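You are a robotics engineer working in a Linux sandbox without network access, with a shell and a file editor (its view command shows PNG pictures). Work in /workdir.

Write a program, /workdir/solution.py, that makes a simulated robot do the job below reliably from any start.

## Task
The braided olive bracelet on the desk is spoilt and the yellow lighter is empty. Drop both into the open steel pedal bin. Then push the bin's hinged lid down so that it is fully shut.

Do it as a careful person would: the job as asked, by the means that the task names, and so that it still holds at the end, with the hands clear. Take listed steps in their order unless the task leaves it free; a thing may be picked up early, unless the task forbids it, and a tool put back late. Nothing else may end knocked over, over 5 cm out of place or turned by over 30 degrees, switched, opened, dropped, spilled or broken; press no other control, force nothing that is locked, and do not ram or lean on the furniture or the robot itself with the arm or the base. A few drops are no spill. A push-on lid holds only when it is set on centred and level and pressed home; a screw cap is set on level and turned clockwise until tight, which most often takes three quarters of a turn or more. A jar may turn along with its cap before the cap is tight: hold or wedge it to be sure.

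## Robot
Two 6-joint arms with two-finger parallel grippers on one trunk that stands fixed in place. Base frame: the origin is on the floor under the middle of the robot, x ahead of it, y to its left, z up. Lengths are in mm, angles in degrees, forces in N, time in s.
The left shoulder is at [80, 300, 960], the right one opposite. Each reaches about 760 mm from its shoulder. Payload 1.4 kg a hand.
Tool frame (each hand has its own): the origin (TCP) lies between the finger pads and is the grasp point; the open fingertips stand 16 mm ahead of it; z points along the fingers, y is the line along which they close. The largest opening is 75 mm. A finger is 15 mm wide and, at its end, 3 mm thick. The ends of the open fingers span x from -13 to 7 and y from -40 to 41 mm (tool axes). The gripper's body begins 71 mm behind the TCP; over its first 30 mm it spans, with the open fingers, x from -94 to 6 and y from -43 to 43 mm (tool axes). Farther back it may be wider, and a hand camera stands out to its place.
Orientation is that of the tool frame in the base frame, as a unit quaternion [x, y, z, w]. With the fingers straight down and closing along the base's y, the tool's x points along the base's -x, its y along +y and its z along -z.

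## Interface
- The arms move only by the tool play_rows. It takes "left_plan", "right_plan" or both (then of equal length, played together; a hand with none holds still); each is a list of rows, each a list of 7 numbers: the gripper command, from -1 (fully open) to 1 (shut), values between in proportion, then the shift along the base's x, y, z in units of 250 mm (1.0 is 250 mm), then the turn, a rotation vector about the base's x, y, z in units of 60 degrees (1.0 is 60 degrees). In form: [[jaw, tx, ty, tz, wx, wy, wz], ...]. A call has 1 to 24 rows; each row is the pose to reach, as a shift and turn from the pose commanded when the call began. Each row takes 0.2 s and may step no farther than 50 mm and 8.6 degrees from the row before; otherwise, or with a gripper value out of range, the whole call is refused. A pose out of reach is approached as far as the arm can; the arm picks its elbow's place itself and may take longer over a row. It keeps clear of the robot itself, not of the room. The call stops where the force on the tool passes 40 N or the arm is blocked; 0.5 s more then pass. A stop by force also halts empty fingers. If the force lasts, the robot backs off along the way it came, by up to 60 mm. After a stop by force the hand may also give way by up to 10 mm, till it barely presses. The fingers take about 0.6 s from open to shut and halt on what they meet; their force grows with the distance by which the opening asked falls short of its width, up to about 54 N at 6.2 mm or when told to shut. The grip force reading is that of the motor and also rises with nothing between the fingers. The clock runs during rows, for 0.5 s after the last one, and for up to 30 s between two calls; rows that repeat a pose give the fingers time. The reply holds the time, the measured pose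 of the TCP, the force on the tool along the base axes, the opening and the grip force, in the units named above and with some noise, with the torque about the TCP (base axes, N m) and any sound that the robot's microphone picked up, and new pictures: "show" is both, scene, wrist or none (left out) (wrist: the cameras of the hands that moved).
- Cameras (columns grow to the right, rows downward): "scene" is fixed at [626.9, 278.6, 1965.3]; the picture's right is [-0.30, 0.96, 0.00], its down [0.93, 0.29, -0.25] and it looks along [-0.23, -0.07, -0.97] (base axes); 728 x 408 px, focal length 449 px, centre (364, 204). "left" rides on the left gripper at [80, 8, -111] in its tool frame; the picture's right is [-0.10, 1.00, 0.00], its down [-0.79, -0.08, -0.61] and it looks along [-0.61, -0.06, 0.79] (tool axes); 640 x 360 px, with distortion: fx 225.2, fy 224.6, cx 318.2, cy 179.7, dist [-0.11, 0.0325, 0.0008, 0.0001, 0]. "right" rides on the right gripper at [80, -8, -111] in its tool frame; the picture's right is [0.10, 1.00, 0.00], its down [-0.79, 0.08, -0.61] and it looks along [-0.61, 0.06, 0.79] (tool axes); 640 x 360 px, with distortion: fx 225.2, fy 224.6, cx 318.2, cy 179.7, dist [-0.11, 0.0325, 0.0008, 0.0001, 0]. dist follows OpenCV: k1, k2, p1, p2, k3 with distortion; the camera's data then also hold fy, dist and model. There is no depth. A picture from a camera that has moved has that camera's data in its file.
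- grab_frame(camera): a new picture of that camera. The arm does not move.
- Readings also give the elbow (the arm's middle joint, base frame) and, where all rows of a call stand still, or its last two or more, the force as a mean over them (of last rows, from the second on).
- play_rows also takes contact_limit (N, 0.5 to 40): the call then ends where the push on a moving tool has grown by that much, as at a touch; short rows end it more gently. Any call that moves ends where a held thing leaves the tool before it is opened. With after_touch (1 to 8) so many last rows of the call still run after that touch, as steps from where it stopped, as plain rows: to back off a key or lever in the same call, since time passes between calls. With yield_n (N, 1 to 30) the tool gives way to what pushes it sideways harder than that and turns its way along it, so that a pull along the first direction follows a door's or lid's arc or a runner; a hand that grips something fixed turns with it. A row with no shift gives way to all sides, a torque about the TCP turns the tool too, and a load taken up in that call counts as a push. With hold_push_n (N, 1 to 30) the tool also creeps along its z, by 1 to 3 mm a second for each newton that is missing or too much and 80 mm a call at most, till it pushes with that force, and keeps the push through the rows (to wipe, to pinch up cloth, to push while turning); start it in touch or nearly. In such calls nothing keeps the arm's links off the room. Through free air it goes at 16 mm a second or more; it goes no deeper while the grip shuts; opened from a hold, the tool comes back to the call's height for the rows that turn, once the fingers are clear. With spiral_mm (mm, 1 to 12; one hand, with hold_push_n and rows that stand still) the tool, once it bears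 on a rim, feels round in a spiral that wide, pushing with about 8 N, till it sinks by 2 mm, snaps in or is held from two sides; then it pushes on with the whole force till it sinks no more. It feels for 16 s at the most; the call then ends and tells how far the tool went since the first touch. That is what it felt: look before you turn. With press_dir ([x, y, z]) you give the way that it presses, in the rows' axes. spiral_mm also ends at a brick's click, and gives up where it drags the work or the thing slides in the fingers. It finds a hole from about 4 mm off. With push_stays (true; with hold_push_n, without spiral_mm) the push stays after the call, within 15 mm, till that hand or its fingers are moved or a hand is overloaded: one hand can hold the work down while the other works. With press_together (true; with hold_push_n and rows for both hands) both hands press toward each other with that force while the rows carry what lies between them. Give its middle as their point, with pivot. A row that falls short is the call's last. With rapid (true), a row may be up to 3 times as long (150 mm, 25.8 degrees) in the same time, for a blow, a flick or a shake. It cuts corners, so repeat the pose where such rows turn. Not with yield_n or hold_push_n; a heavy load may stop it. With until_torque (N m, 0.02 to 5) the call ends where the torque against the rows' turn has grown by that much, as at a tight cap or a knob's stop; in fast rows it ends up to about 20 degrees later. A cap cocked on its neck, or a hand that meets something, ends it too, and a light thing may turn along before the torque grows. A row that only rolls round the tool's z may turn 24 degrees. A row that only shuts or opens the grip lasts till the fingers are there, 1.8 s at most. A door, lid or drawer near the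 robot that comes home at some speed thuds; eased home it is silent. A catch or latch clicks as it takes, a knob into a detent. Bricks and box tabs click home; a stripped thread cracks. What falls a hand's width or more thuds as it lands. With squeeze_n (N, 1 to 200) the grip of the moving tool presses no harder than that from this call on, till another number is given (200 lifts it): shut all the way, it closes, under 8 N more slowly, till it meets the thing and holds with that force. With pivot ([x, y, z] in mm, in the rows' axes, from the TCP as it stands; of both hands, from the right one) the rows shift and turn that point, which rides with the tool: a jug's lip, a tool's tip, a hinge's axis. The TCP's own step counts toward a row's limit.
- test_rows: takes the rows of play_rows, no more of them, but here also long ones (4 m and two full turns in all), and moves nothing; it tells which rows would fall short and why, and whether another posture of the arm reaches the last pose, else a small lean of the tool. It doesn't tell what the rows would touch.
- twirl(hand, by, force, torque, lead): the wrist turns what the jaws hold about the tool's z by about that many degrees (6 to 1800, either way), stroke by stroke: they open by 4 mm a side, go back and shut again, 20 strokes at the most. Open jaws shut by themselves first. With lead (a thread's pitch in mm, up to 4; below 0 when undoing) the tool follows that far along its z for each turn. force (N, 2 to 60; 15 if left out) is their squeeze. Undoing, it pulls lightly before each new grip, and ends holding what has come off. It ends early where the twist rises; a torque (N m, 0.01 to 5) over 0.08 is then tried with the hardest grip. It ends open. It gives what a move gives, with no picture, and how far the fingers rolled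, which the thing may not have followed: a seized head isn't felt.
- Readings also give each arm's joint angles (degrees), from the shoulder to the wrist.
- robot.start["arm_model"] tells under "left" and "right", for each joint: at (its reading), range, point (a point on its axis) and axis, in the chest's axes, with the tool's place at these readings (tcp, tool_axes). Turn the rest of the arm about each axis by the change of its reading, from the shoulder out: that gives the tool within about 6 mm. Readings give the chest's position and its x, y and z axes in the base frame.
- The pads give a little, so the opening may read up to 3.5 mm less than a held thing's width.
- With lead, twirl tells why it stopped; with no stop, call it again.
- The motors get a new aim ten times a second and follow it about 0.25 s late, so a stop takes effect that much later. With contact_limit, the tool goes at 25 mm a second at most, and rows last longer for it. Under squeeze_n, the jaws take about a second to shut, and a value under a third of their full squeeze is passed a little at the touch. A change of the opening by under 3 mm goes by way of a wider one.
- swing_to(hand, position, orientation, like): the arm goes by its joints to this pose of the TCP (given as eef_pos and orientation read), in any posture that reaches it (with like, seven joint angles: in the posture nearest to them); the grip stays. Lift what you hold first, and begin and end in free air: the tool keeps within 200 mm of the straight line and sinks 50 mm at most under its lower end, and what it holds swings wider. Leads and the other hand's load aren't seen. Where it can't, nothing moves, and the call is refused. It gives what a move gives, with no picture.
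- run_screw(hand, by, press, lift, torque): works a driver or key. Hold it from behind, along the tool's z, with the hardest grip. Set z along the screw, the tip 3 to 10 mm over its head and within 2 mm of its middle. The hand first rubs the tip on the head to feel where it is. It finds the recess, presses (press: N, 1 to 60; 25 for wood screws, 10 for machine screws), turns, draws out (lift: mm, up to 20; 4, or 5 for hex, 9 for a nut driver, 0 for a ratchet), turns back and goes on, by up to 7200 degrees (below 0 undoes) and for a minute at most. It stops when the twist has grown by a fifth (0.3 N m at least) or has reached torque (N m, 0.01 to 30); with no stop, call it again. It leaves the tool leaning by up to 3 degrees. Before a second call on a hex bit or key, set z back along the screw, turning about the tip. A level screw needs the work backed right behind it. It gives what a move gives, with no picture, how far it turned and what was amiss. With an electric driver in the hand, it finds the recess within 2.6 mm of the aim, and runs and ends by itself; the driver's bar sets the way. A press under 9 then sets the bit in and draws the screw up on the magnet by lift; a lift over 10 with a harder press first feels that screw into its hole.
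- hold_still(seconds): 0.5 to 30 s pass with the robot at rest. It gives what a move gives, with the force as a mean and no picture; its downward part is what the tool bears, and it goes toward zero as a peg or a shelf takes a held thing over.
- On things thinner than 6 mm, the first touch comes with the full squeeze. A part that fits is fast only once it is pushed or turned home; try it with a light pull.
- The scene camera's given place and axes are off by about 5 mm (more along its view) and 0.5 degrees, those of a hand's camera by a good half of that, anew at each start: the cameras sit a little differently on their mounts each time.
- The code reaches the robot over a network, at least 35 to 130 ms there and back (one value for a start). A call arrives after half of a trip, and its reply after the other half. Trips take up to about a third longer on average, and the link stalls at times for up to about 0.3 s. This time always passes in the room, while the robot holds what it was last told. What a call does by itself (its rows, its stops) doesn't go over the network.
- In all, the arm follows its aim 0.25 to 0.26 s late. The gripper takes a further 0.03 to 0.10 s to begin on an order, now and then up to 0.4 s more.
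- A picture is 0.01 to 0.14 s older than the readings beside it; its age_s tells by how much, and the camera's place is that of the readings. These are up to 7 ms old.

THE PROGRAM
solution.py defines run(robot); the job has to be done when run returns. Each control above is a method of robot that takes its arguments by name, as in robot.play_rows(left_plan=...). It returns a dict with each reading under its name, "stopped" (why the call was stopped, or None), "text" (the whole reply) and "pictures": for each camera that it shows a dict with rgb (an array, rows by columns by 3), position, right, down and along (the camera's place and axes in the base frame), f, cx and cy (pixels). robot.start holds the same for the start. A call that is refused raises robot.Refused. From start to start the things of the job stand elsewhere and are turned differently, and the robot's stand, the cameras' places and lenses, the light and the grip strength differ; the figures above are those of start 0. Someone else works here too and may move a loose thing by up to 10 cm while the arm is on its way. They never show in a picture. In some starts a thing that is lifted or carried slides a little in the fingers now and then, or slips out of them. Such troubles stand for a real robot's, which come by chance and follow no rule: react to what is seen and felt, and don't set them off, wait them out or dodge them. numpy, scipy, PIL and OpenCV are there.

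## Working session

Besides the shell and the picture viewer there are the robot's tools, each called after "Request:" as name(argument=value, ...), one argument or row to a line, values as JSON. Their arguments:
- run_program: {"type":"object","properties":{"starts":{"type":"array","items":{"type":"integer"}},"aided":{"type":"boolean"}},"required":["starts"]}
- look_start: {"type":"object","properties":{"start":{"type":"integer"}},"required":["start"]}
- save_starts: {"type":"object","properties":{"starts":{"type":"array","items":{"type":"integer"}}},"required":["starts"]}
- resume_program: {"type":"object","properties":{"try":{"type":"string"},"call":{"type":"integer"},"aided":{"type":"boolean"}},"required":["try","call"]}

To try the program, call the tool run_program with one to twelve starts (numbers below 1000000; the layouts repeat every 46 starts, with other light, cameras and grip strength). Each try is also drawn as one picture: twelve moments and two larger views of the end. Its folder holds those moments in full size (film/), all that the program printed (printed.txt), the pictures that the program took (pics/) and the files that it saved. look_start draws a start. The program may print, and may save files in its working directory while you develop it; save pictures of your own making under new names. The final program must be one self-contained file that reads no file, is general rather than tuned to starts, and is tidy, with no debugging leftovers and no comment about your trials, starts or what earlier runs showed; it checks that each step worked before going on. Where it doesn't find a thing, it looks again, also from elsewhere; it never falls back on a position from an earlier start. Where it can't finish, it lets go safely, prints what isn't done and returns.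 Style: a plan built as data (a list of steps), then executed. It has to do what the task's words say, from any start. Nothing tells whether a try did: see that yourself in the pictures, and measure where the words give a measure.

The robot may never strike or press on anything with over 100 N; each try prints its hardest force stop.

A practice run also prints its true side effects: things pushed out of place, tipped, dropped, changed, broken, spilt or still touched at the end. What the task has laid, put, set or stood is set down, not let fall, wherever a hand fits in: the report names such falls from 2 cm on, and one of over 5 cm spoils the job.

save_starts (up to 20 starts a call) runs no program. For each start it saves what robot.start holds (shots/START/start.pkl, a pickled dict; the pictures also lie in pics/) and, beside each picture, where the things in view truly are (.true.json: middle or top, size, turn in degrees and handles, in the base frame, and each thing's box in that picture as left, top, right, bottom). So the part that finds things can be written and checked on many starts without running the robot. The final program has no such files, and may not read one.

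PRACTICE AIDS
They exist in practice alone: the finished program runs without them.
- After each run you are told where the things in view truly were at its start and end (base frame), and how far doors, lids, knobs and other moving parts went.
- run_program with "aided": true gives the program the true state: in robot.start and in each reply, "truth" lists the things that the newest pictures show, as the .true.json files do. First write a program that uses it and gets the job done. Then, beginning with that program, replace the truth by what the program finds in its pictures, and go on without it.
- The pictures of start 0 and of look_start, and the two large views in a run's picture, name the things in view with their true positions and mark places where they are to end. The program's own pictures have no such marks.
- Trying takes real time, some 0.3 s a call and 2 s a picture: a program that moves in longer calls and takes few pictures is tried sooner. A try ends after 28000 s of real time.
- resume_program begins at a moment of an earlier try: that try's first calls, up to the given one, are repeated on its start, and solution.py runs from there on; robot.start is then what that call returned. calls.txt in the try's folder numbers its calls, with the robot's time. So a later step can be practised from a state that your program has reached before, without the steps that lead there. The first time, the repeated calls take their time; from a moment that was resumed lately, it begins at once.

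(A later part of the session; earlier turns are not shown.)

```bash
cd /workdir/dev; python3 summ.py '014*' | head -300
```

```text
== 014_start15
  S.bin(516,-200)1.16 
   S.sp(638,316)0.62 S.br(624,455)0.71 Gl[l23 c-5 s0 r67] w.br(618,452)1.15 Gl[l24 c0 s0 r66] w.br(619,453)1.18 m1/2 <dz2 F8> w.br(616,451)1.12 m0/2 GAP6.1 <letgo held [525, -191, 936] off 12 lean 51 yz -0.39> w.brIN(516,-200)0.00 shake S.br(606,632)0.05 
   S.li(602,33)0.70 Gl[l35 c0 s15 r59] w.li(619,32)1.46 Gl[l38 c3 s20 r53] w.li(618,29)1.29 m2/2 <dz4 F6> w.li(614,36)1.30 m0/10 GAP23.4 <letgo held [522, -185, 907] off 16 lean 60 yz 01> THUD S.li(589,-25)0.09 
   S.br(606,632)0.05 S.li(589,-26)0.09 
   <push right elbow [81, 91] lean [65, 60]> THUD S.bin(484,-323)0.17 
   <push right elbow [45, 52] lean [20, 20]> <dz5 F10> S.bin(484,-321)0.18 
   <cpu 20>
== 014_start18
  S.bin(523,-196)1.20 
   S.sp(640,319)0.66 S.br(536,350)0.74 Gl[l-6 c0 s0 r59] w.br(542,352)0.92 Gl[l-5 c-5 s0 r58] w.br(542,350)0.97 m3/3 <dz-1 F5> w.br(542,350)0.98 m0/0 GAP5.4 <letgo held [532, -186, 937] off 13 lean 40 yz -0.57> w.brIN(627,-196)0.65 S.br(715,317)0.21 
   S.li(633,84)0.99 Gl[l38 c-3 s-30 r53] w.li(661,77)1.38 Gl[l41 c-6 s-40 r47] w.li(655,76)1.30 m0/7 <dz10 F7> w.li(640,72)1.53 m0/18 GAP23.6 <letgo held [529, -182, 907] off 15 lean 60 yz -0.43> THUD S.li(624,-24)0.16 
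   S.br(712,317)0.22 S.li(624,-24)0.18 
   <push right elbow [81, 89] lean [65, 60]> THUD S.bin(593,-311)0.01 
   <push right elbow [68, 48] lean [35, 20]> <dz8 F8> S.bin(592,-311)0.01 
   <cpu 18>
== 014_start3
  S.bin(534,-204)1.22 
   S.sp(646,310)0.65 S.br(469,291)0.35 LOOK S.br(464,296)1.03 Gl[l6 c0 s0 r69] w.br(465,317)1.24 Gl[l6 c0 s0 r75] w.br(458,314)1.24 m1/5 <dz-1 F9> w.br(459,314)1.24 m0/0 GAP6.8 <letgo held [531, -183, 938] off 21 lean 50 yz -0.39> w.brIN(534,-204)0.00 shake S.br(381,509)0.25 
   S.li(657,134)0.59 Gl[l39 c0 s10 r51] w.li(689,133)1.20 Gl[l41 c3 s10 r44] w.li(681,127)1.28 m8/9 w.li(685,123)1.06 m0/5 <dz12 F7> w.li(669,129)1.53 m1/17 GAP23.5 <letgo held [538, -190, 909] off 14 lean 59 yz 0.43> THUD S.li(635,354)0.13 
   S.br(615,615)0.05 S.li(465,-35)0.14 
   <push right elbow [81, 86] lean [65, 60]> THUD S.bin(411,-166)0.23 
   <push right elbow [69, 44] lean [35, 20]> <dz10 F9> S.bin(410,-167)0.24 
   <cpu 19>
== 014_start37
  S.bin(509,236)1.01 
   S.sp(228,683)0.70 S.br(164,451)0.12 LOOK S.br(116,543)0.91 Gl[l18 c0 s0 r59] w.br(141,518)1.23 Gl[l30 c0 s0 r53] w.br(140,522)1.28 Gl[l24 c0 s0 r55] w.br(132,522)1.30 m2/7 <dz1 F12> w.br(131,522)1.29 m0/0 GAP5.6 <letgo held [508, 250, 936] off 14 lean 9 yz -0.17> THUD S.br(179,307)0.00 
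   S.li(363,504)1.49 Gl[l0 c0 s0 r74] w.li(371,484)1.53 Gl[l0 c0 s0 r74] w.li(317,483)1.65 <Trying again: the yellow lighter has moved.> S.li(486,458)0.19 LOOK S.li(310,496)1.40 Gl[l6 c0 s-5 r64] w.li(317,472)1.05 Gl[l0 c0 s0 r74] w.li(322,482)1.54 m5/9 <dz1 F7> w.li(322,482)1.51 m0/0 GAP23.6 <letgo held [508, 247, 908] off 11 lean 10 yz -0.19> THUD S.li(499,470)0.15 
   S.br(49,570)0.19 S.li(499,470)0.16 
   <push right elbow [93, 57] lean [80, 70]> THUD S.bin(622,119)0.26 
   <push left elbow [49, 76] lean [50, 30]> <dz-3 F7> S.bin(622,119)0.26 
   <cpu 30>
== 014_start38
  S.bin(664,-185)1.10 
   S.sp(379,256)0.53 S.br(285,209)0.82 Gl[l-17 c0 s-15 r51] w.br(273,175)0.81 Gl[l-17 c-5 s-15 r46] w.br(271,180)0.74 m3/3 <dz-5 F9> w.br(270,180)0.82 m1/4 GAP7.4 <letgo held [647, -165, 964] off 26 lean 79 yz 0.48> THUD S.br(379,171)0.10 
   S.li(405,151)0.90 Gl[l-23 c-6 s-30 r36] w.li(393,123)1.39 Gl[l-23 c-3 s-30 r49] w.li(389,133)1.42 m6/11 <dz1 F5> w.li(389,134)1.41 m0/1 GAP23.4 <letgo held [646, -165, 935] off 26 lean 80 yz 0.49> THUD S.li(719,70)0.08 
   S.br(210,246)0.18 S.li(210,185)0.15 
   <push right elbow [76, 98] lean [80, 70]> THUD S.bin(782,-284)0.26 
   <push right elbow [48, 57] lean [50, 40]> <dz-3 F7> S.bin(782,-284)0.27 
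   <cpu 41>
== 014_start40
  S.bin(473,-183)1.30 
   S.sp(595,329)0.69 S.br(462,323)0.86 Gl[l11 c5 s0 r60] w.br(456,311)1.13 Gl[l11 c0 s0 r60] w.br(456,310)1.15 m2/3 <dz0 F5> w.br(456,310)1.14 m0/0 GAP7.2 <letgo held [483, -164, 938] off 20 lean 40 yz 0.32> w.brIN(410,-292)0.07 shake S.br(734,-23)0.11 
   S.li(578,72)0.98 Gl[l29 c3 s15 r66] w.li(580,60)1.54 Gl[l32 c2 s15 r65] w.li(635,24)1.29 <Trying again: the yellow lighter has moved.> S.li(636,40)1.02 Gl[l41 c5 s45 r47] w.li(638,31)1.35 Gl[l41 c9 s45 r48] w.li(636,23)1.38 m6/8 <dz3 F8> w.li(635,29)1.34 m0/8 GAP23.9 <letgo held [482, -171, 896] off 13 lean 49 yz 00> THUD S.li(600,284)0.19 
   S.br(735,-25)0.11 S.li(600,284)0.20 
   <push right elbow [92, 104] lean [65, 60]> THUD S.bin(575,-103)0.01 
   <push right elbow [60, 67] lean [20, 20]> <dz5 F9> S.bin(574,-104)0.01 
   <cpu 22>
== 014_start44
  S.bin(660,-131)1.13 
   S.br(301,14)0.04 LOOK S.br(231,368)0.71 LOOK w.sp(387,321)0.64 Gl[l23 c-4 s0 r48] w.br(243,380)1.12 Gl[l24 c0 s0 r51] w.br(239,379)1.00 m6/8 <dz6 F17> w.br(237,383)0.92 m0/0 GAP7.8 S.sp(374,320)0.57 <letgo held [645, -109, 928] off 26 lean 59 yz -0.43> THUD S.br(323,26)0.16 
   S.li(312,13)0.14 LOOK S.li(330,21)0.78 Gl[l29 c0 s0 r73] w.li(326,-2)1.74 Gl[l18 c0 s0 r76] w.li(322,6)1.83 Gl[l11 c0 s0 r76] w.li(322,14)2.06 m2/6 <dz1 F8> w.li(322,15)2.03 m0/0 GAP23.6 <letgo held [648, -110, 935] off 24 lean 70 yz -00> THUD S.li(557,14)0.08 
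   S.br(294,235)0.02 S.li(489,-59)0.11 
   <push right elbow [80, 96] lean [80, 70]> THUD S.bin(767,-249)0.25 
   <push right elbow [45, 51] lean [50, 40]> <dz12 F6> S.bin(767,-249)0.24 
   <cpu 38>
== 014_start47
  S.bin(524,-226)1.16 
   S.sp(646,300)0.60 S.br(612,438)0.79 Gl[l24 c0 s0 r68] w.br(603,451)1.13 Gl[l24 c0 s0 r71] w.br(604,455)1.09 m3/4 <dz-2 F7> w.br(606,455)1.14 m1/2 GAP6.8 <letgo held [522, -204, 933] off 22 lean 50 yz -0.38> w.brIN(524,-226)0.00 shake S.br(631,-29)0.01 
   S.li(653,41)0.96 Gl[l41 c-9 s-45 r48] w.li(649,68)1.20 Gl[l41 c-6 s-35 r47] w.li(654,68)1.10 m2/4 <dz-1 F7> w.li(656,68)1.14 m0/0 GAP23.3 <letgo held [521, -208, 906] off 18 lean 60 yz -0.44> THUD S.li(391,-82)0.11 
   S.br(651,615)0.02 S.li(504,-47)0.13 
   <push right elbow [78, 90] lean [65, 60]> THUD S.bin(506,-353)0.14 
   <push right elbow [69, 51] lean [35, 20]> <dz9 F5> S.bin(491,-353)0.13 
   <cpu 19>
== 014_start49
  S.bin(526,-207)1.35 
   S.sp(649,310)0.70 S.br(469,298)0.85 Gl[l6 c0 s0 r62] w.br(470,306)1.17 Gl[l6 c0 s0 r61] w.br(466,304)1.15 m2/2 <dz2 F7> w.br(464,304)1.14 m0/2 GAP5.1 <letgo held [533, -192, 938] off 16 lean 60 yz 0.42> THUD S.br(510,509)0.17 
   S.li(656,133)1.19 Gl[l38 c3 s5 r53] w.li(682,131)1.44 Gl[l41 c2 s5 r44] w.li(677,123)1.57 m10/10 w.li(682,121)1.25 m1/7 <dz12 F7> w.li(663,129)1.51 m1/23 GAP23.4 <letgo held [529, -194, 907] off 13 lean 59 yz 0.43> THUD S.li(568,-29)0.11 
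   S.br(510,513)0.21 S.li(567,-29)0.11 
   <push right elbow [82, 88] lean [65, 60]> THUD S.bin(614,-296)0.03 
   <push right elbow [68, 47] lean [35, 20]> <dz11 F7> S.bin(614,-296)0.03 
   <cpu 18>
== 014_start59
  S.bin(525,-146)1.16 
   S.sp(647,373)0.64 S.br(542,406)0.76 Gl[l0 c-5 s0 r60] w.br(536,392)1.06 Gl[l0 c-5 s0 r61] w.br(537,391)1.04 m0/6 <dz-1 F5> w.br(537,392)1.05 m0/1 GAP5.2 <letgo held [533, -136, 931] off 13 lean 30 yz -0.50> w.brIN(521,-67)0.78 S.br(367,0)0.11 
   S.li(638,120)0.99 Gl[l38 c6 s40 r55] w.li(635,115)1.18 Gl[l38 c6 s35 r55] w.li(635,113)1.27 m1/5 <dz2 F6> w.li(634,116)1.23 m0/2 GAP23.6 <letgo held [529, -133, 908] off 13 lean 50 yz 0.39> THUD S.li(362,23)0.13 
   S.br(714,361)0.08 S.li(364,141)0.13 
   <push right elbow [138, 108] lean [80, 60]> THUD S.bin(507,-273)0.11 
   <push right elbow [68, 62] lean [35, 30]> <dz8 F7> S.bin(507,-273)0.11 
   <cpu 21>
== 014_start7
  S.bin(469,-158)1.05 
   S.sp(586,358)0.66 S.br(646,346)0.33 LOOK S.br(449,330)0.88 Gl[l11 c0 s0 r56] w.br(564,312)0.69 Gl[l-5 c10 s-30 r34] w.br(467,334)0.89 Gl[l0 c5 s0 r61] w.br(466,336)1.01 Gl[l-6 c0 s0 r60] w.br(463,340)0.94 m3/4 <dz0 F6> w.br(463,340)0.94 m0/0 GAP9.0 <letgo held [468, -137, 935] off 19 lean 20 yz 0.36> w.brIN(428,-167)0.81 S.br(649,345)0.30 
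   S.li(554,127)1.04 Gl[l18 c0 s5 r67] w.li(578,120)1.90 Gl[l24 c0 s5 r65] w.li(574,121)1.67 m0/2 <dz6 F6> w.li(571,127)1.59 m0/7 GAP23.5 <letgo held [477, -146, 906] off 13 lean 40 yz 0.33> THUD S.li(548,333)0.14 
   S.br(646,346)0.33 S.li(553,327)0.15 
   <push right elbow [121, 120] lean [65, 60]> THUD S.bin(552,-284)0.10 
   <push right elbow [59, 65] lean [20, 20]> <dz10 F5> S.bin(552,-280)0.06 
   <cpu 28>
== 014_start81
  S.bin(559,-167)1.33 
   S.sp(685,352)0.70 S.br(650,492)0.81 Gl[l36 c0 s0 r59] w.br(658,504)1.17 Gl[l36 c0 s-15 r59] w.br(659,506)1.16 m2/4 <dz2 F6> w.br(657,505)1.11 m0/5 GAP6.8 <letgo held [566, -158, 931] off 10 lean 50 yz -0.39> w.brIN(559,-167)0.00 shake S.br(650,176)0.02 
   S.li(679,175)0.91 Gl[l38 c6 s40 r53] w.li(683,194)1.67 Gl[l38 c9 s40 r37] w.li(690,189)1.53 m0/7 <dz2 F7> w.li(687,192)1.46 m0/4 GAP23.9 <letgo held [565, -159, 898] off 10 lean 59 yz 0.43> THUD S.li(649,10)0.09 
   S.br(535,386)0.02 S.li(646,11)0.13 
   <push right elbow [133, 102] lean [80, 60]> THUD S.bin(524,-290)0.12 
   <push right elbow [58, 51] lean [35, 30]> <dz6 F6> S.bin(524,-285)0.14 
   <cpu 19>
```

```bash
cd /workdir/dev; wc -l parts/*; cat parts/10_head.py parts/20_arm.py
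```

```text
  101 parts/10_head.py
   96 parts/20_arm.py
  317 parts/30_vision.py
  255 parts/40_plan.py
  593 parts/50_job.py
   61 parts/90_debug.py
 1423 total
"""Drop the olive bracelet and the yellow lighter into the pedal bin, then shut its lid.

Lengths are in mm, angles in degrees, places in the robot's base frame.
"""
from contextlib import suppress
from dataclasses import dataclass, replace
from typing import Callable

import cv2
import numpy as np
from scipy import fft, ndimage
from scipy.spatial.transform import Rotation

# Sizes of the furniture and of the things on it.
DESK_Z = 750.0
RIM_Z, BOTTOM_Z = 825.0, 505.0
BIN_R, MOUTH_R = 125.0, 105.0
HINGE_Z = 829.0
LID_OPEN = 94.0
LID_THICK = 38.0
LID_PROFILE = ((0, 125), (10, 125), (21, 80), (27, 20))
TAB_MIDDLE, TAB_HALF = np.array([265.0, 0.0, 5.0]), np.array([20.0, 40.0, 8.0])
SPOOL_R, SPOOL_H = 45.0, 136.0
RING_AXES = np.array([55.0, 45.0])

# Sizes of the robot.
HANDS = ("left", "right")
FULL_GAP = 75.0
EMPTY_GAP = 2.0
TIP = 16.0
CAMERA = np.array([80.0, 0.0, -111.0])
CAMERA_AXES = np.array([[0.0, 1.0, 0.0], [-0.79, 0.0, -0.61], [-0.61, 0.0, 0.79]])
CHEST_MIDDLE, CHEST_HALF = np.array([42.0, 0.0, 870.0]), np.array([118.0, 420.0, 24.0])

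WORK_MIDDLE, WORK_HALF = np.array([400.0, 100.0]), 750.0
UP = np.array([0.0, 0.0, 1.0])


class Trouble(Exception):
    """A step cannot go on as it was planned."""


class NotThere(Trouble):
    """A sighting has turned out wrong."""


# ---------------------------------------------------------------- geometry

def norm(v):
    return np.linalg.norm(v, axis=-1)


def dot(a, b):
    return (a * b).sum(-1)


def unit(v):
    return v / np.maximum(norm(v), 1e-9)[..., None]


def heading(azimuth):
    a = np.radians(azimuth)
    return np.stack([np.cos(a), np.sin(a), np.zeros_like(a)], -1)


def bearing(v):
    return np.degrees(np.arctan2(v[..., 1], v[..., 0]))


def wrap(angle, period=360.0):
    return (angle + period / 2) % period - period / 2


def at_height(xy, z):
    return np.array([xy[0], xy[1], z], float)


def circle(radius, count=12):
    return radius * heading(np.linspace(0, 360, count, endpoint=False))


def grid(*axes):
    """All combinations of the given values, as one flat array for each axis."""
    return [a.ravel().astype(float) for a in np.meshgrid(*axes, indexing="ij")]


def tool_frame(azimuth, lean, cant=0.0):
    """Fingers down, leant towards the azimuth and canted sideways; the camera is behind."""
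    angles = np.stack(np.broadcast_arrays(azimuth, cant, 180.0 - np.asarray(lean)), -1)
    return Rotation.from_euler("ZXY", angles, degrees=True).as_matrix()


def turn_between(frame_a, frame_b):
    return Rotation.from_matrix(frame_b @ np.swapaxes(frame_a, -1, -2)).as_rotvec(degrees=True)


def box_distance(outside):
    """Signed distance to a box or cylinder from the distances beyond its faces."""
    return norm(np.maximum(outside, 0)) + np.minimum(outside.max(-1), 0)


# ---------------------------------------------------------------- the arm

def hand_balls(gap):
    """Balls (x, y, z, radius) in the tool frame that enclose the hand; fingertips first."""
    balls = []
    for x, y, z, radius in ((-3, 2, 9, 7), (-6, 5, -8, 11), (-12, 10, -28, 16), (-18, 14, -55, 22)):
        balls += [(x, side * (gap / 2 + y), z, radius) for side in (-1, 1)]
    balls += [(x, y, -88, 22) for x in (-78, -44, -10) for y in (-28, 0, 28)]
    balls += [(-44, 0, -125, 36), (-44, 0, -166, 42)]
    balls += [(20, 0, -128, 14), (50, 0, -128, 14), (90, 0, -122, 24)]
    return np.array(balls, float)


class Arm:
    """Kinematics of one arm. Its joints here: swing, shoulder, elbow, pitch, yaw, roll."""

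    def __init__(self, start, hand):
        model = start["arm_model"][hand]
        chest = np.array(start["chest position"])
        point, axis = np.array(model["point"]) + chest, np.array(model["axis"])
        wrist = point[5] + axis[5] * dot(point[4] - point[5], axis[5])
        forearm = point[4] - point[3]
        self.base = at_height(point[0], point[1, 2])
        self.shoulder_offset = norm(point[1] - self.base)
        self.upper, self.fore = norm(point[3] - point[1]), norm(forearm)
        self.wrist_length = norm(wrist - point[4])
        self.tcp = np.array(model["tool_axes"]) @ (np.array(model["tcp"]) + chest - wrist)
        bend = model["at"][1] + model["at"][3] - np.degrees(np.arctan2(norm(forearm[:2]), forearm[2]))
        ranges = np.array(model["range"])[[0, 1, 3, 4, 5, 6]]
        ranges += np.array([0, 0, -bend, bend, -90, 0])[:, None]
        self.low, self.high = ranges[:, 0] + 4, ranges[:, 1] - 4
        self.low[0], self.high[0] = -135, 135
        self.low[2] = 16  # the elbow stays bent
        self.low[4], self.high[4] = -70, 70

    def forward(self, joints):
        """TCP, tool frame and (shoulder, elbow, pitch joint, wrist, yaw axis) for joint angles."""
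        swing, shoulder, elbow, pitch, yaw, roll = np.radians(np.moveaxis(joints, -1, 0))[..., None]
        out = np.concatenate([np.cos(swing), np.sin(swing), 0 * swing], -1)
        side = np.cross(UP, out)

        def link(angle):
            return np.sin(angle) * out + np.cos(angle) * UP

        along = link(shoulder + elbow + pitch)
        inward = np.cross(side, along)
        z = np.cos(yaw) * along + np.sin(yaw) * side
        x = np.cos(roll) * inward + np.sin(roll) * np.cross(z, inward)
        frame = np.stack([x, np.cross(z, x), z], -1)
        at_shoulder = self.base + self.shoulder_offset * out
        at_elbow = at_shoulder + self.upper * link(shoulder)
        at_pitch = at_elbow + self.fore * link(shoulder + elbow)
        at_wrist = at_pitch + self.wrist_length * along
        return at_wrist + frame @ self.tcp, frame, (at_shoulder, at_elbow, at_pitch, at_wrist, -inward)

    def inverse(self, place, frame):
        """Joint angles for tool poses; the elbow comes out straight where they are too far."""
        wrist = place - frame @ self.tcp - self.base
        swing = bearing(wrist)
        out = heading(swing)
        side = np.cross(UP, out)
        x, z = frame[..., 0], frame[..., 2]
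        along = unit(z - dot(z, side)[..., None] * side)
        inward = np.cross(side, along)
        span = wrist - self.wrist_length * along - self.shoulder_offset * out
        cosine = (dot(span, span) - self.upper ** 2 - self.fore ** 2) / (2 * self.upper * self.fore)
        elbow = np.arccos(np.clip(cosine, -1, 1))
        shoulder = np.arctan2(dot(span, out), span[..., 2]) - np.arctan2(
            self.fore * np.sin(elbow), self.upper + self.fore * np.cos(elbow))
        pitch = np.arctan2(dot(along, out), along[..., 2]) - shoulder - elbow
        yaw = np.arcsin(np.clip(dot(z, side), -1, 1))
        roll = np.arctan2(dot(x, np.cross(z, inward)), dot(x, inward))
        joints = np.degrees(np.stack([np.radians(swing), shoulder, elbow, pitch, yaw, roll], -1))
        joints[..., 3] = wrap(joints[..., 3])
        return joints

    def slack(self, joints):
        """Degrees left to the nearest joint limit; below zero the pose is out of reach."""
        return np.minimum(joints - self.low, self.high - joints).min(-1)

    def within_reach(self, place, frame):
        """The place, drawn back towards the base as far as is needed for the elbow to stay bent."""
        places = place - np.arange(0, 80, 2.0)[:, None] * heading(bearing(place - self.base))
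        return places[np.argmax(self.inverse(places, frame[None].repeat(len(places), 0))[:, 2] >= self.low[2])]

    def body(self, joints, balls):
        """Centres and radii of balls round the hand (given in its frame) and the links."""
        place, frame, (shoulder, elbow, pitch, wrist, outward) = self.forward(joints)
        hand = place[..., None, :] + balls[:, :3] @ np.swapaxes(frame, -1, -2)
        links = [(wrist + 62 * outward, 42), ((wrist + pitch) / 2 + 40 * outward, 40), (pitch, 48), (elbow, 62)]
        links += [(elbow + part * (pitch - elbow), 44) for part in (0.2, 0.4, 0.6, 0.8)]
        links += [(shoulder + part * (elbow - shoulder), 42) for part in (0.35, 0.55, 0.75)]
        centres = np.concatenate([hand, np.stack([c for c, _ in links], -2)], -2)
        return centres, np.concatenate([balls[:, 3], [r for _, r in links]])
```

```bash
cd /workdir/dev; cat parts/30_vision.py
```

```text
# ---------------------------------------------------------------- seeing

class View:
    """A picture as layers of colour measures, with what the robot hides of it left out."""

    def __init__(self, picture, hiders):
        self.picture = picture
        red, green, blue = np.moveaxis(picture["rgb"].astype(np.float32), -1, 0)
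        total = red + green + blue + 30
        self.layers = np.dstack([total / 3, (2 * green - red - blue) / total,
                                 (red - blue) / total, (red - green) / total])
        self.free = np.ones(red.shape, np.float32)
        for points in hiders:
            self.hide(points)

    def hide(self, points, invert=False):
        """Leave out what lies within the outline of the points, or else all the rest."""
        pixels = self.project(points)
        pixels = pixels[np.abs(pixels).max(-1) < 5000]
        mask = np.zeros_like(self.free) if invert else self.free
        if len(pixels) > 2:
            cv2.fillConvexPoly(mask, cv2.convexHull(pixels.round().astype(np.int32)), float(invert))
        if invert:
            self.free *= mask

    def project(self, points):
        cam = self.picture
        rays = points - cam["position"]
        depth = rays @ cam["along"]
        ahead = depth > 0.2 * norm(rays)
        depth = np.where(ahead, depth, 1e9)
        x, y = rays @ cam["right"] / depth, rays @ cam["down"] / depth
        k1, k2, p1, p2, k3 = cam.get("dist", np.zeros(5))
        r2 = x * x + y * y
        gain = 1 + r2 * (k1 + r2 * (k2 + r2 * k3))
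        u = cam["cx"] + cam["f"] * (x * gain + 2 * p1 * x * y + p2 * (r2 + 2 * x * x))
        v = cam["cy"] + cam.get("fy", cam["f"]) * (y * gain + p1 * (r2 + 2 * y * y) + 2 * p2 * x * y)
        return np.where(ahead[..., None], np.stack([u, v], -1).clip(-9e3, 9e3), -9e3).astype(np.float32)

    def sample(self, points):
        """The layers at a table of points in space, and how far each is in view (0 to 1)."""
        pixels = self.project(points)
        return (cv2.remap(self.layers, pixels, None, cv2.INTER_LINEAR, borderMode=cv2.BORDER_REPLICATE),
                cv2.remap(self.free, pixels, None, cv2.INTER_LINEAR))

    def shows(self, point, radius):
        """Whether most of a level disc round the point is in view, and not from too flat an angle."""
        steep = unit(self.picture["position"] - point)[2] > 0.6
        return steep and self.sample(point + circle(radius)[None])[1].mean() > 0.8

    def clutter(self, points, radius):
        """The share of a disc round each point on the desk that is not bare desk."""
        disc = np.vstack([circle(radius, 8), circle(radius / 2, 4)])
        layers, free = self.sample(points[:, None] + disc)
        if not (free > 0.9).any():
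            return np.zeros(len(points))
        light, yellow, warm, _ = np.moveaxis(layers - np.median(layers[free > 0.9], axis=0), -1, 0)
        other = (light < -0.55 * layers[..., 0]) | (yellow > 0.07) | (warm < -0.8 * layers[..., 2])
        return (other * free + 0.1 * (1 - free)).mean(1)


class Patch:
    """Mean colour measures of one part of a pattern, for every place of the pattern."""

    def __init__(self, spectrum, size, count, mask):
        kernel = fft.rfft2(mask.astype(np.float32) / np.float32(mask.sum()), size)
        sums = fft.irfft2(spectrum * kernel.conj(), size)[:, :count, :count]
        self.seen = sums[-1]
        light, self.yellow, self.warm, self.red = sums[:-1] / np.maximum(self.seen, 0.02)
        self.light = np.maximum(light, 1)


def ramp(value, low, high):
    return np.clip((value - low) / (high - low), 0, 1)


@dataclass(frozen=True)
class Pattern:
    """How a thing looks from above: its parts in a level plane and how to rate their colours."""
    z: float
    radius: float
    period: float
    parts: Callable
    rate: Callable
    enough: float


@dataclass
class Sighting:
    place: np.ndarray
    yaw: float
    score: float


def lighter_parts(u, v):
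    outside = np.maximum(np.abs(u) - 40, np.abs(v) - 12)
    around = (outside > 4) & (outside < 15)
    label = (np.abs(v) < 7.5) & (u > -12) & (u < 32)
    return ((outside < 0) & (u > -25) & ~label, label, (outside < 0) & (u < -26),
            around & (v > 0), around & (v < 0))


def rate_lighter(body, label, head, side_a, side_b):
    desk_light = np.maximum(side_a.light, side_b.light)
    yellower = body.yellow - np.maximum(side_a.yellow, side_b.yellow)
    less_red = np.maximum(side_a.red, side_b.red) - (body.red + label.red) / 2
    darker = 1 - head.light / np.minimum(body.light, desk_light)
    return (np.maximum(yellower, 0) / 0.1 * (0.3 + ramp(darker, 0, 0.8)) * ramp(darker, 0.1, 0.3)
            * ramp(less_red, -0.02, 0.01) * ramp(body.red, -0.08, -0.03) * ramp(body.warm, 0.06, 0.12)
            * ramp(np.minimum(body.light, label.light) / desk_light, 0.5, 0.75)
            * ramp(np.maximum(side_a.warm, side_b.warm), 0.02, 0.06)
            * ramp(body.seen, 0.25, 0.45) * ramp(head.seen, 0.05, 0.15)
            * ramp(np.minimum(side_a.seen, side_b.seen), 0.1, 0.2))


def bracelet_parts(u, v):
    scale = np.hypot(u / RING_AXES[0], v / RING_AXES[1]) + 1e-6
    outside = np.hypot(u, v) * (1 - 1 / scale)
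    band = np.abs(outside) < 5
    quarters = [band & (a * u >= 0) & (b * v >= 0) for a in (-1, 1) for b in (-1, 1)]
    return ((outside < -14) & (scale > 0.2), (outside > 14) & (outside < 26), *quarters)


def rate_bracelet(inside, outside, *quarters):
    seen = np.array([q.seen for q in quarters])
    dark = np.array([1 - q.light / np.minimum(inside.light, 1.15 * outside.light) for q in quarters])
    mean = (dark * seen).sum(0) / np.maximum(seen.sum(0), 0.1)
    weakest = np.where(seen > 0.25, dark, 1).min(0)
    olive = sum(q.yellow * q.seen for q in quarters) / np.maximum(seen.sum(0), 0.1)
    return (np.maximum(mean + weakest, 0) * ramp(weakest, 0.05, 0.25) * ramp(olive - inside.yellow, -0.04, -0.01)
            * ramp(inside.warm, 0.03, 0.08) * ramp(outside.warm, 0.02, 0.06)
            * ramp(seen.mean(0), 0.35, 0.55) * ramp(inside.seen, 0.2, 0.35))


def rate_bracelet_in_bin(inside, outside, *quarters):
    seen = np.array([q.seen for q in quarters])
    olive = np.array([q.yellow - np.maximum(inside.yellow, outside.yellow) for q in quarters])
    return (np.maximum(np.minimum(olive, 0.05) * seen, -0.01).sum(0) / 0.1
            * ramp(-inside.light, -110, -80) * ramp(inside.seen, 0.1, 0.3))


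def blob_parts(u, v):
    r = np.hypot(u, v)
    return r < 10, (r > 45) & (r < 60)


def rate_lighter_in_bin(blob, around):
    return (ramp(blob.warm - around.warm, 0.05, 0.25) * ramp(blob.yellow - around.yellow, 0.0, 0.04)
            * ramp(-around.light, -110, -80) * ramp(blob.seen, 0.5, 0.8))


def spool_parts(u, v):
    r = np.hypot(u, v)
    return r < 7, (r > 13) & (r < 28), (r > 33) & (r < SPOOL_R - 2), (r > SPOOL_R + 2) & (r < SPOOL_R + 12)


def rate_spool(hole, middle, edge, around):
    return (np.sqrt(ramp(around.warm - edge.warm, 0.06, 0.45)) * ramp(1 - hole.light / middle.light, 0.15, 0.8)
            * ramp(-np.maximum(middle.warm, edge.warm), -0.08, -0.02) * ramp(around.red, 0.0, 0.02)
            * ramp(np.minimum(middle.light / edge.light, edge.light / middle.light), 0.7, 0.9)
            * ramp(hole.seen, 0.4, 0.7) * ramp(edge.seen, 0.35, 0.55))


def bin_parts(u, v):
    r, sector = np.hypot(u, v), np.floor(np.arctan2(v, u) / np.pi * 3 + 3) % 6
    rim, liner = np.abs(r - (BIN_R - 4)) < 3.5, (r > BIN_R - 24) & (r < BIN_R - 11)
    return (r < BIN_R - 20, *[part & (sector == k) for k in range(6) for part in (rim, liner)])


def rate_bin(inside, *sectors):
    rims, liners = sectors[::2], sectors[1::2]
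    seen = np.array([np.minimum(rim.seen, liner.seen) for rim, liner in zip(rims, liners)])
    bright = np.array([1 - liner.light / rim.light for rim, liner in zip(rims, liners)])
    mean = (bright * seen).sum(0) / np.maximum(seen.sum(0), 0.1)
    weakest = np.where(seen > 0.3, bright, 1).min(0)
    return np.maximum(mean + weakest, 0) * ramp(seen.mean(0), 0.25, 0.45) * ramp(-inside.light, -130, -90)


LIGHTER = Pattern(DESK_Z + 7, 62, 360, lighter_parts, rate_lighter, 0.25)
BRACELET = Pattern(DESK_Z + 12, 88, 180, bracelet_parts, rate_bracelet, 0.45)
LIGHTER_IN_BIN = Pattern(BOTTOM_Z + 7, 60, 0, blob_parts, rate_lighter_in_bin, 0.3)
BRACELET_IN_BIN = Pattern(BOTTOM_Z + 10, 88, 180, bracelet_parts, rate_bracelet_in_bin, 0.4)
SPOOL = Pattern(DESK_Z + SPOOL_H, 60, 0, spool_parts, rate_spool, 0.25)
OPEN_BIN = Pattern(RIM_Z, 128, 0, bin_parts, rate_bin, 0.4)


def level_table(centre, z, cell, count):
    """A square table of level points, count cells to each side of the centre."""
    steps = np.arange(-count, count + 1) * cell
    x, y = np.meshgrid(centre[0] + steps, centre[1] + steps, indexing="ij")
    return np.dstack([x, y, np.full_like(x, z)])


def best_match(view, pattern, centre, half, cell, yaws, allowed=None):
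    """The best place and yaw of the pattern within half of the centre, on a grid of cells."""
    border, reach = int(np.ceil(pattern.radius / cell)), int(half / cell)
    points = level_table(centre, pattern.z, cell, reach + border)
    places = points[border:-border, border:-border]
    weight = allowed(places) if allowed else 1
    layers, free = view.sample(points)
    size = [fft.next_fast_len(len(points), real=True)] * 2
    spectrum = fft.rfft2(np.stack([*np.moveaxis(layers, -1, 0) * free, free]), size)
    span = np.arange(-border, border + 1) * cell
    dx, dy = np.meshgrid(span, span, indexing="ij")
    best = Sighting(at_height(centre, pattern.z), 0.0, 0.0)
    for yaw in yaws:
        c, s, _ = heading(yaw)
        masks = pattern.parts(c * dx + s * dy, c * dy - s * dx)
        score = weight * pattern.rate(*[Patch(spectrum, size, len(places), mask) for mask in masks])
        top = np.unravel_index(score.argmax(), score.shape)
        if score[top] > best.score:
            best = Sighting(places[top], float(yaw), float(score[top]))
    return best


def search(view, pattern, centre, half, yaw=None, allowed=None):
    """Coarse, then fine match of a pattern, about a known yaw if given; None where it isn't shown."""
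    turns = pattern.period > 0
    yaws = np.arange(0, pattern.period, 20.0) if yaw is None else yaw + np.arange(-80, 81, 20.0)
    rough = best_match(view, pattern, centre, half, 4.0, yaws if turns else [0.0], allowed)
    yaws = rough.yaw + np.arange(-15, 16, 3.0)
    fine = best_match(view, pattern, rough.place, 7, 1.0, yaws if turns else [0.0], allowed)
    return fine if fine.score >= pattern.enough else None


class Desk:
    """How far the desk extends: round the wood in a scene picture, and maybe on where that is hidden."""
    CELL, COUNT = 10.0, 110

    def __init__(self, scene):
        layers, free = scene.sample(level_table(WORK_MIDDLE, DESK_Z, self.CELL, self.COUNT))
        light, _, warm, red = np.moveaxis(layers, -1, 0)
        bright = (light > 70) & (free > 0.5)
        grey, orange = np.percentile(warm[bright], [10, 97])
        wood = bright & (warm > grey + 0.35 * (orange - grey)) & (red > 0)
        labels, _ = ndimage.label(ndimage.binary_opening(wood, iterations=2))
        sizes = np.bincount(labels.ravel())
        cells = np.argwhere((labels > 0) & (sizes[labels] >= 0.1 * sizes[1:].max(initial=0)))
        if not len(cells):
            raise Trouble("the desk is not to be seen")
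        top = cv2.fillConvexPoly(np.zeros_like(free), cv2.convexHull(np.int32(cells[:, ::-1])), 1.0)
        self.off_top = self.CELL * ndimage.distance_transform_edt(1 - top)
        self.possible = self.off_top < np.where(free > 0.5, 45, 350)

    def cells(self, points):
        index = np.round((points[..., :2] - WORK_MIDDLE) / self.CELL).astype(int) + self.COUNT
        return tuple(np.moveaxis(index.clip(0, 2 * self.COUNT), -1, 0))

    def may_bear(self, points):
        return self.possible[self.cells(points)]


def lid_frame(centre, hinge_azimuth, opening):
    """The hinge's middle, the way from it across the lid, and the lid's outward normal."""
    back = heading(hinge_azimuth)
    a = np.radians(opening)
    return (at_height(centre, HINGE_Z) + BIN_R * back,
            np.sin(a) * UP - np.cos(a) * back, np.cos(a) * UP + np.sin(a) * back)


def lid_top(radius):
    """How far the lid's outside stands off its underside, at a distance from its middle."""
    return LID_THICK - 15 * ramp(radius, 0, BIN_R) ** 2


def lid_shell(centre, hinge_azimuth):
    """Points all over the open lid."""
    hinge, across, outward = lid_frame(centre, hinge_azimuth, LID_OPEN)
    a = np.radians(np.arange(0, 360, 5.0))[:, None]
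    spokes = np.cos(a) * across + np.sin(a) * np.cross(across, outward)
    return np.vstack([hinge + BIN_R * across + height * outward + radius * spokes for height, radius in LID_PROFILE])


def lid_outline(view, centre, hinge_azimuth):
    """Evenly spaced pixels round the open lid's silhouette, with their normals."""
    hull = cv2.convexHull(view.project(lid_shell(centre, hinge_azimuth)))[:, 0]
    hull = np.vstack([hull, hull[:1]])
    run = np.concatenate([[0], np.cumsum(norm(np.diff(hull, axis=0)))])
    marks = np.linspace(0, run[-1], 100, endpoint=False)
    pixels = np.stack([np.interp(marks, run, hull[:, k]) for k in (0, 1)], -1)
    return pixels, unit(np.roll(pixels, 1, 0) - np.roll(pixels, -1, 0))[:, ::-1] * [1, -1]


def rate_hinges(view, centre, hinge_azimuths):
    """For each hinge azimuth, how much of an edge the picture has round the open lid."""
    pixels, normals = np.float32([lid_outline(view, centre, a) for a in hinge_azimuths]).swapaxes(0, 1)
    light = cv2.GaussianBlur(np.log(view.layers[..., 0]), (0, 0), 0.8)
    slope = np.dstack([cv2.Sobel(light, -1, 1, 0), cv2.Sobel(light, -1, 0, 1)]) / 8
    edge = 0
    for shift in (-1.5, 0, 1.5):
        g = cv2.remap(slope, pixels + shift * normals, None, cv2.INTER_LINEAR)
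        edge = np.maximum(edge, dot(unit(g), normals) ** 8 * dot(g, g) / (dot(g, g) + 0.05 ** 2))
    free = cv2.remap(view.free, np.ascontiguousarray(pixels), None, cv2.INTER_LINEAR)
    bend = norm(np.roll(normals, 1, 1) - np.roll(normals, -1, 1))
    weight = 0.5 + 0.5 * bend / bend.mean(1, keepdims=True)
    length = norm(np.roll(pixels, 1, 1) - pixels).sum(1)
    return ((edge * free + 0.4 * (1 - free)) * weight).mean(1) * (length / length.max()) ** 0.75


def box_corners(low, high):
    return np.stack(grid(*zip(low, high)), -1)


def hidden_by_hand(place, frame, gap):
    """Convex point sets that cover the fingers and the gripper's body for the hand's camera."""
    parts = [box_corners((-94, -47, -105), (9, 47, -68))]
    for side in (-1, 1):
        finger = np.vstack([box_corners((-13, -3, 15), (7, 6, 19)), box_corners((-45, -3, -72), (12, 34, -52))])
        parts.append((finger + [0, gap / 2, 0]) * [1, side, 1])
    return [place + part @ frame.T for part in parts]


def hidden_by_balls(centres, radii):
    directions = unit(np.stack(grid((-1, 0, 1), (-1, 0, 1), (-1, 0, 1)), -1))
    return [centre + (radius + 8) * directions for centre, radius in zip(centres, radii)]
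```

```bash
cd /workdir/dev; cat parts/40_plan.py
```

```text
# ---------------------------------------------------------------- keeping clear

FINGER_BALLS = 6
LEAST_ROOM, GOOD_ROOM = 18.0, 60.0
TOUCH_FORCE = 5.0


class World:
    """What the arms have to keep clear of, as far as it has been seen."""

    def __init__(self):
        self.bin = None
        self.hinge_azimuth = None
        self.lid_openings = (LID_OPEN,)
        self.spool = None
        self.desk = None

    def travel_floor(self):
        """The height over which a hand may travel: above the spool while its place is unknown."""
        return RIM_Z if self.spool is not None else DESK_Z + SPOOL_H

    def lid_distance(self, points, opening):
        hinge, across, outward = lid_frame(self.bin, self.hinge_azimuth, opening)
        local = (points - hinge) @ np.array([across, np.cross(across, outward), outward]).T
        radial, height = np.hypot(local[..., 0] - BIN_R, local[..., 1]), local[..., 2]
        beyond = np.stack([radial - BIN_R - 2, np.maximum(-height, height - lid_top(radial))], -1)
        return np.minimum(box_distance(beyond), box_distance(np.abs(local - TAB_MIDDLE) - TAB_HALF))

    def bottom_in_sight(self, places, frames):
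        """The share of the bin's bottom that a hand's camera sees from each of these tool poses."""
        bottom = at_height(self.bin, BOTTOM_Z) + np.vstack([circle(90, 10), circle(45, 5)])
        camera = (places + frames @ CAMERA)[:, None]
        rays = bottom - camera
        at_rim = camera + rays * (RIM_Z - camera[..., 2:]) / rays[..., 2:]
        right, down, depth = np.moveaxis(rays @ frames @ CAMERA_AXES.T, -1, 0)
        in_picture = (np.abs(right) < 1.3 * depth) & (down > -0.75 * depth) & (down < 0.3 * depth)
        off_fingers = (down < -0.15 * depth) | (np.abs(right) > 0.5 * depth)
        return (in_picture & off_fingers & (norm((at_rim - self.bin)[..., :2]) < MOUTH_R - 10)).mean(1)

    def distance(self, points, other_arm):
        """Distance from points to the robot's chest and other arm, the bin's body and the spool."""
        nearest = box_distance(np.abs(points - CHEST_MIDDLE) - CHEST_HALF)
        for centre, radius, top in ((self.bin, BIN_R, RIM_Z), (self.spool, SPOOL_R, DESK_Z + SPOOL_H)):
            if centre is not None:
                beyond = np.stack([norm(points[..., :2] - centre[:2]) - radius, points[..., 2] - top], -1)
                nearest = np.minimum(nearest, box_distance(beyond))
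        low, high = points.reshape(-1, 3).min(0), points.reshape(-1, 3).max(0)
        for centre, radius in zip(*other_arm):
            if norm(centre - np.clip(centre, low, high)) < radius + 2 * GOOD_ROOM:
                nearest = np.minimum(nearest, norm(points - centre) - radius)
        return nearest


def crowding(room):
    """A cost that grows as the free room round the arm shrinks."""
    return (np.maximum(GOOD_ROOM - room, 0) / 15) ** 2


def strain(arm, joints):
    """A cost that grows near the joints' limits and as the arm is stretched out."""
    return (np.maximum(15 - arm.slack(joints), 0) / 12) ** 2 + (np.maximum(45 - joints[..., 2], 0) / 14) ** 2


def through(corners, per_leg):
    """Evenly spaced points along the legs between corners (on the last axis but one)."""
    part = np.arange(per_leg)[:, None] / per_leg
    legs = corners[..., :-1, None, :] * (1 - part) + corners[..., 1:, None, :] * part
    legs = legs.reshape(*corners.shape[:-2], -1, corners.shape[-1])
    return np.concatenate([legs, corners[..., -1:, :]], -2)


def plan_path(arm, start, goal, room_at):
    """A short path of joint angles with room to spare, by way of two corners; None if none is found."""
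    room_ends = room_at(np.array([start, goal]))

    def rate(paths):
        place, _, (_, _, _, wrist, _) = arm.forward(paths)
        steps = norm(np.diff(place, axis=-2)) + 1.5 * norm(np.diff(paths, axis=-2))
        run = np.concatenate([0 * steps[..., :1], steps.cumsum(-1)], -1)
        room = room_at(paths)
        needed = np.minimum(LEAST_ROOM, np.minimum(room_ends[0] - 3 + 0.08 * run,
                                                   room_ends[1] - 3 + 0.08 * (run[..., -1:] - run)))
        folded = 130 - dot(wrist - arm.base, heading(paths[..., 0]))
        fault = np.maximum(np.maximum(needed - room, folded).max(-1), 0)
        tight = crowding(room)
        cost = run[..., -1] + (steps * (tight[..., 1:] + tight[..., :-1]) / 4).sum(-1)
        return cost + 300 * fault, fault

    def path_via(corners, per_leg):
        ends = np.broadcast_to(start, corners[..., :1, :].shape), np.broadcast_to(goal, corners[..., :1, :].shape)
        return through(np.concatenate([ends[0], corners, ends[1]], -2), per_leg)

    straight = start + (goal - start) * np.array([[1 / 3], [2 / 3]])
    if room_at(path_via(straight, 20)).min() >= min(GOOD_ROOM - 15, room_ends.min() - 1):
        if rate(path_via(straight, 20))[1] == 0:
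            return path_via(straight, 60)
    random = np.random.default_rng(0)
    for width in (15.0, 30.0, 50.0):
        middle, spread, best = straight, width, straight
        for _ in range(12):
            corners = np.clip(middle + spread * random.normal(size=(160, 2, 6)), arm.low, arm.high)
            corners[0] = best
            elite = corners[np.argsort(rate(path_via(corners, 10))[0])[:16]]
            middle, spread, best = elite.mean(0), 0.3 * spread + 0.7 * elite.std(0) + 0.3, elite[0]
        if rate(path_via(best, 40))[1] < 3:
            return path_via(best, 60)
    return None


# ---------------------------------------------------------------- moving

class Body:
    """The robot: its latest readings, its views and its moves."""

    def __init__(self, robot, world):
        self.robot, self.world = robot, world
        self.reading = robot.start
        self.arms = {hand: Arm(robot.start, hand) for hand in HANDS}
        self.opening = dict.fromkeys(HANDS, FULL_GAP)
        self.load = dict.fromkeys(HANDS)

    def pose(self, hand):
        return (np.array(self.reading[f"{hand}_eef_pos"]),
                Rotation.from_quat(self.reading[f"{hand}_orientation"]).as_matrix())

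    def joints(self, hand):
        return self.arms[hand].inverse(*self.pose(hand))

    def heard_thud(self):
        return "thud" in str(self.reading.get("heard"))

    def gap(self, hand):
        return self.reading[f"{hand}_finger_gap"]

    def balls(self, hand):
        return self.arms[hand].body(self.joints(hand), hand_balls(self.gap(hand)))

    def view(self, camera, picture=None):
        """A new (or the given) picture of the scene camera or of a hand's camera."""
        picture = picture or self.robot.grab_frame(camera=camera)["pictures"][camera]
        if camera in HANDS:
            return View(picture, hidden_by_hand(*self.pose(camera), self.gap(camera)))
        hiders = [part for hand in HANDS for part in hidden_by_balls(*self.balls(hand))]
        return View(picture, hiders + [CHEST_MIDDLE + box_corners(-CHEST_HALF, CHEST_HALF)])

    def room(self, hand, joints, floor, gap=None, lid_openings=None, touching=False):
        """Free room round the arm and its load; the fingers may be touching the floor or the lid."""
        arm = self.arms[hand]
        balls = hand_balls(self.gap(hand) if gap is None else gap)
        if self.load[hand] is not None:
            balls = np.vstack([balls, self.load[hand]])
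        centres, radii = arm.body(joints, balls)
        surfaces = centres[..., 2] - floor
        if self.world.bin is not None:
            for opening in lid_openings or self.world.lid_openings:
                surfaces = np.minimum(surfaces, self.world.lid_distance(centres, opening))
        if touching:
            surfaces[..., :FINGER_BALLS] = np.inf
        other = self.balls(HANDS[1 - HANDS.index(hand)])
        room = np.minimum(surfaces, self.world.distance(centres, other)) - radii
        on_hand = centres[..., :len(balls), :]
        for upper_arm in np.moveaxis(centres[..., -3:, :], -2, 0):
            own = norm(on_hand - upper_arm[..., None, :]) - balls[:, 3] - radii[-1]
            room[..., :len(balls)] = np.minimum(room[..., :len(balls)], own + 20)
        return room.min(-1)

    def play(self, hand, rows, **options):
        jaw = 1 - 2 * self.opening[hand] / FULL_GAP
        plan = [[float(v) for v in (jaw, *shift / 250, *turn / 60)] for shift, turn in rows]
        self.reading = self.robot.play_rows(**{f"{hand}_plan": plan}, **options)
        return self.reading["stopped"]

    def follow(self, hand, places, frames, step=35.0, **options):
        """Move through closely spaced poses; tells why the robot stopped, if it did."""
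        pace = np.maximum(norm(np.diff(places, axis=0)) / step, norm(turn_between(frames[:-1], frames[1:])) / 6)
        run = np.concatenate([[0], pace.cumsum()])
        marks = np.linspace(0, run[-1], int(np.ceil(run[-1])) + 1)[1:]
        left = list(np.searchsorted(run, marks - 1e-6)) or [len(places) - 1]
        while left:
            place, frame = self.pose(hand)
            rows, last = [], np.zeros((2, 3))
            while left and len(rows) < 20 and norm(last[1]) < 120:
                aim = np.array([places[left[0]] - place, turn_between(frame, frames[left[0]])])
                part = min(1.0, 1 / max(norm(aim[0] - last[0]) / 48, norm(aim[1] - last[1]) / 8.4, 1e-6))
                last = last + part * (aim - last)
                rows.append(last)
                if part == 1:
                    left.pop(0)
            stopped = self.play(hand, rows, **options)
            if stopped or (self.load[hand] is not None and self.gap(hand) < EMPTY_GAP):
                return stopped or "the load is gone"
        return None

    def move(self, hand, place, frame=None, step=25.0, **options):
        """Move the tool in a straight line."""
        from_place, from_frame = self.pose(hand)
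        turn = turn_between(from_frame, from_frame if frame is None else frame)
        part = np.linspace(0, 1, 200)[:, None]
        frames = Rotation.from_rotvec(part * turn, degrees=True).as_matrix() @ from_frame
        return self.follow(hand, from_place + part * (place - from_place), frames, step, **options)

    def settle(self, hand, place, frame, within):
        """Move to a pose near by and make up for the joints' lag until the tool is there."""
        for _ in range(4):
            at_place, at_frame = self.pose(hand)
            off, turn = place - at_place, norm(turn_between(at_frame, frame))
            if norm(off[:2]) < within and abs(off[2]) < 9 and turn < max(3, within / 2):
                return None
            stopped = self.move(hand, place, frame)
            if stopped:
                return stopped
        return None

    def touch_down(self, hand, place, frame):
        """Lower the tool step by step until it bears on something; gives its height over the place."""
        lowest = place[2] - 16
        for _ in range(10):
            height = self.pose(hand)[0][2]
            if self.reading[f"{hand}_contact_force"][2] > TOUCH_FORCE or height < lowest + 2:
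                break
            self.move(hand, at_height(place, max(height - 12, lowest)), frame, step=6)
        return self.pose(hand)[0][2] - place[2]

    def travel(self, hand, goal, step=35.0):
        """Go to the given joint angles round everything in the way."""
        arm, floor = self.arms[hand], self.world.travel_floor()
        path = plan_path(arm, self.joints(hand), goal, lambda joints: self.room(hand, joints, floor))
        if path is None:
            raise Trouble(f"the {hand} arm has no free way")
        places, frames, _ = arm.forward(path)
        return self.follow(hand, places, frames, step) or self.settle(hand, places[-1], frames[-1], 12)

    def set_fingers(self, hand, gap):
        self.opening[hand] = gap
        self.play(hand, np.zeros((2, 2, 3)))

    def shake(self, hand):
        self.play(hand, [(rise * UP, 0 * UP) for rise in (20, 0, 20, 0, 0)])

    def cheapest(self, hand, stages, cost, room_of):
        """Of candidates, each a row of poses (stages), the index of the best that is in reach and free."""
        arm = self.arms[hand]
        joints = np.array([arm.inverse(places, frames) for places, frames in stages])
        smooth = np.abs(np.diff(joints, axis=0)).max((0, 2), initial=0) < 60
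        usable = np.flatnonzero((arm.slack(joints).min(0) > 0) & smooth)
        if not len(usable):
            return None, np.inf
        joints = joints[:, usable]
        room = np.min([room_of(stage, at) for stage, at in enumerate(joints)], axis=0)
        total = cost[usable] + strain(arm, joints).max(0) + crowding(room)
        total[room < LEAST_ROOM / 2] = np.inf
        best = total.argmin()
        return (usable[best], total[best]) if np.isfinite(total[best]) else (None, np.inf)
```

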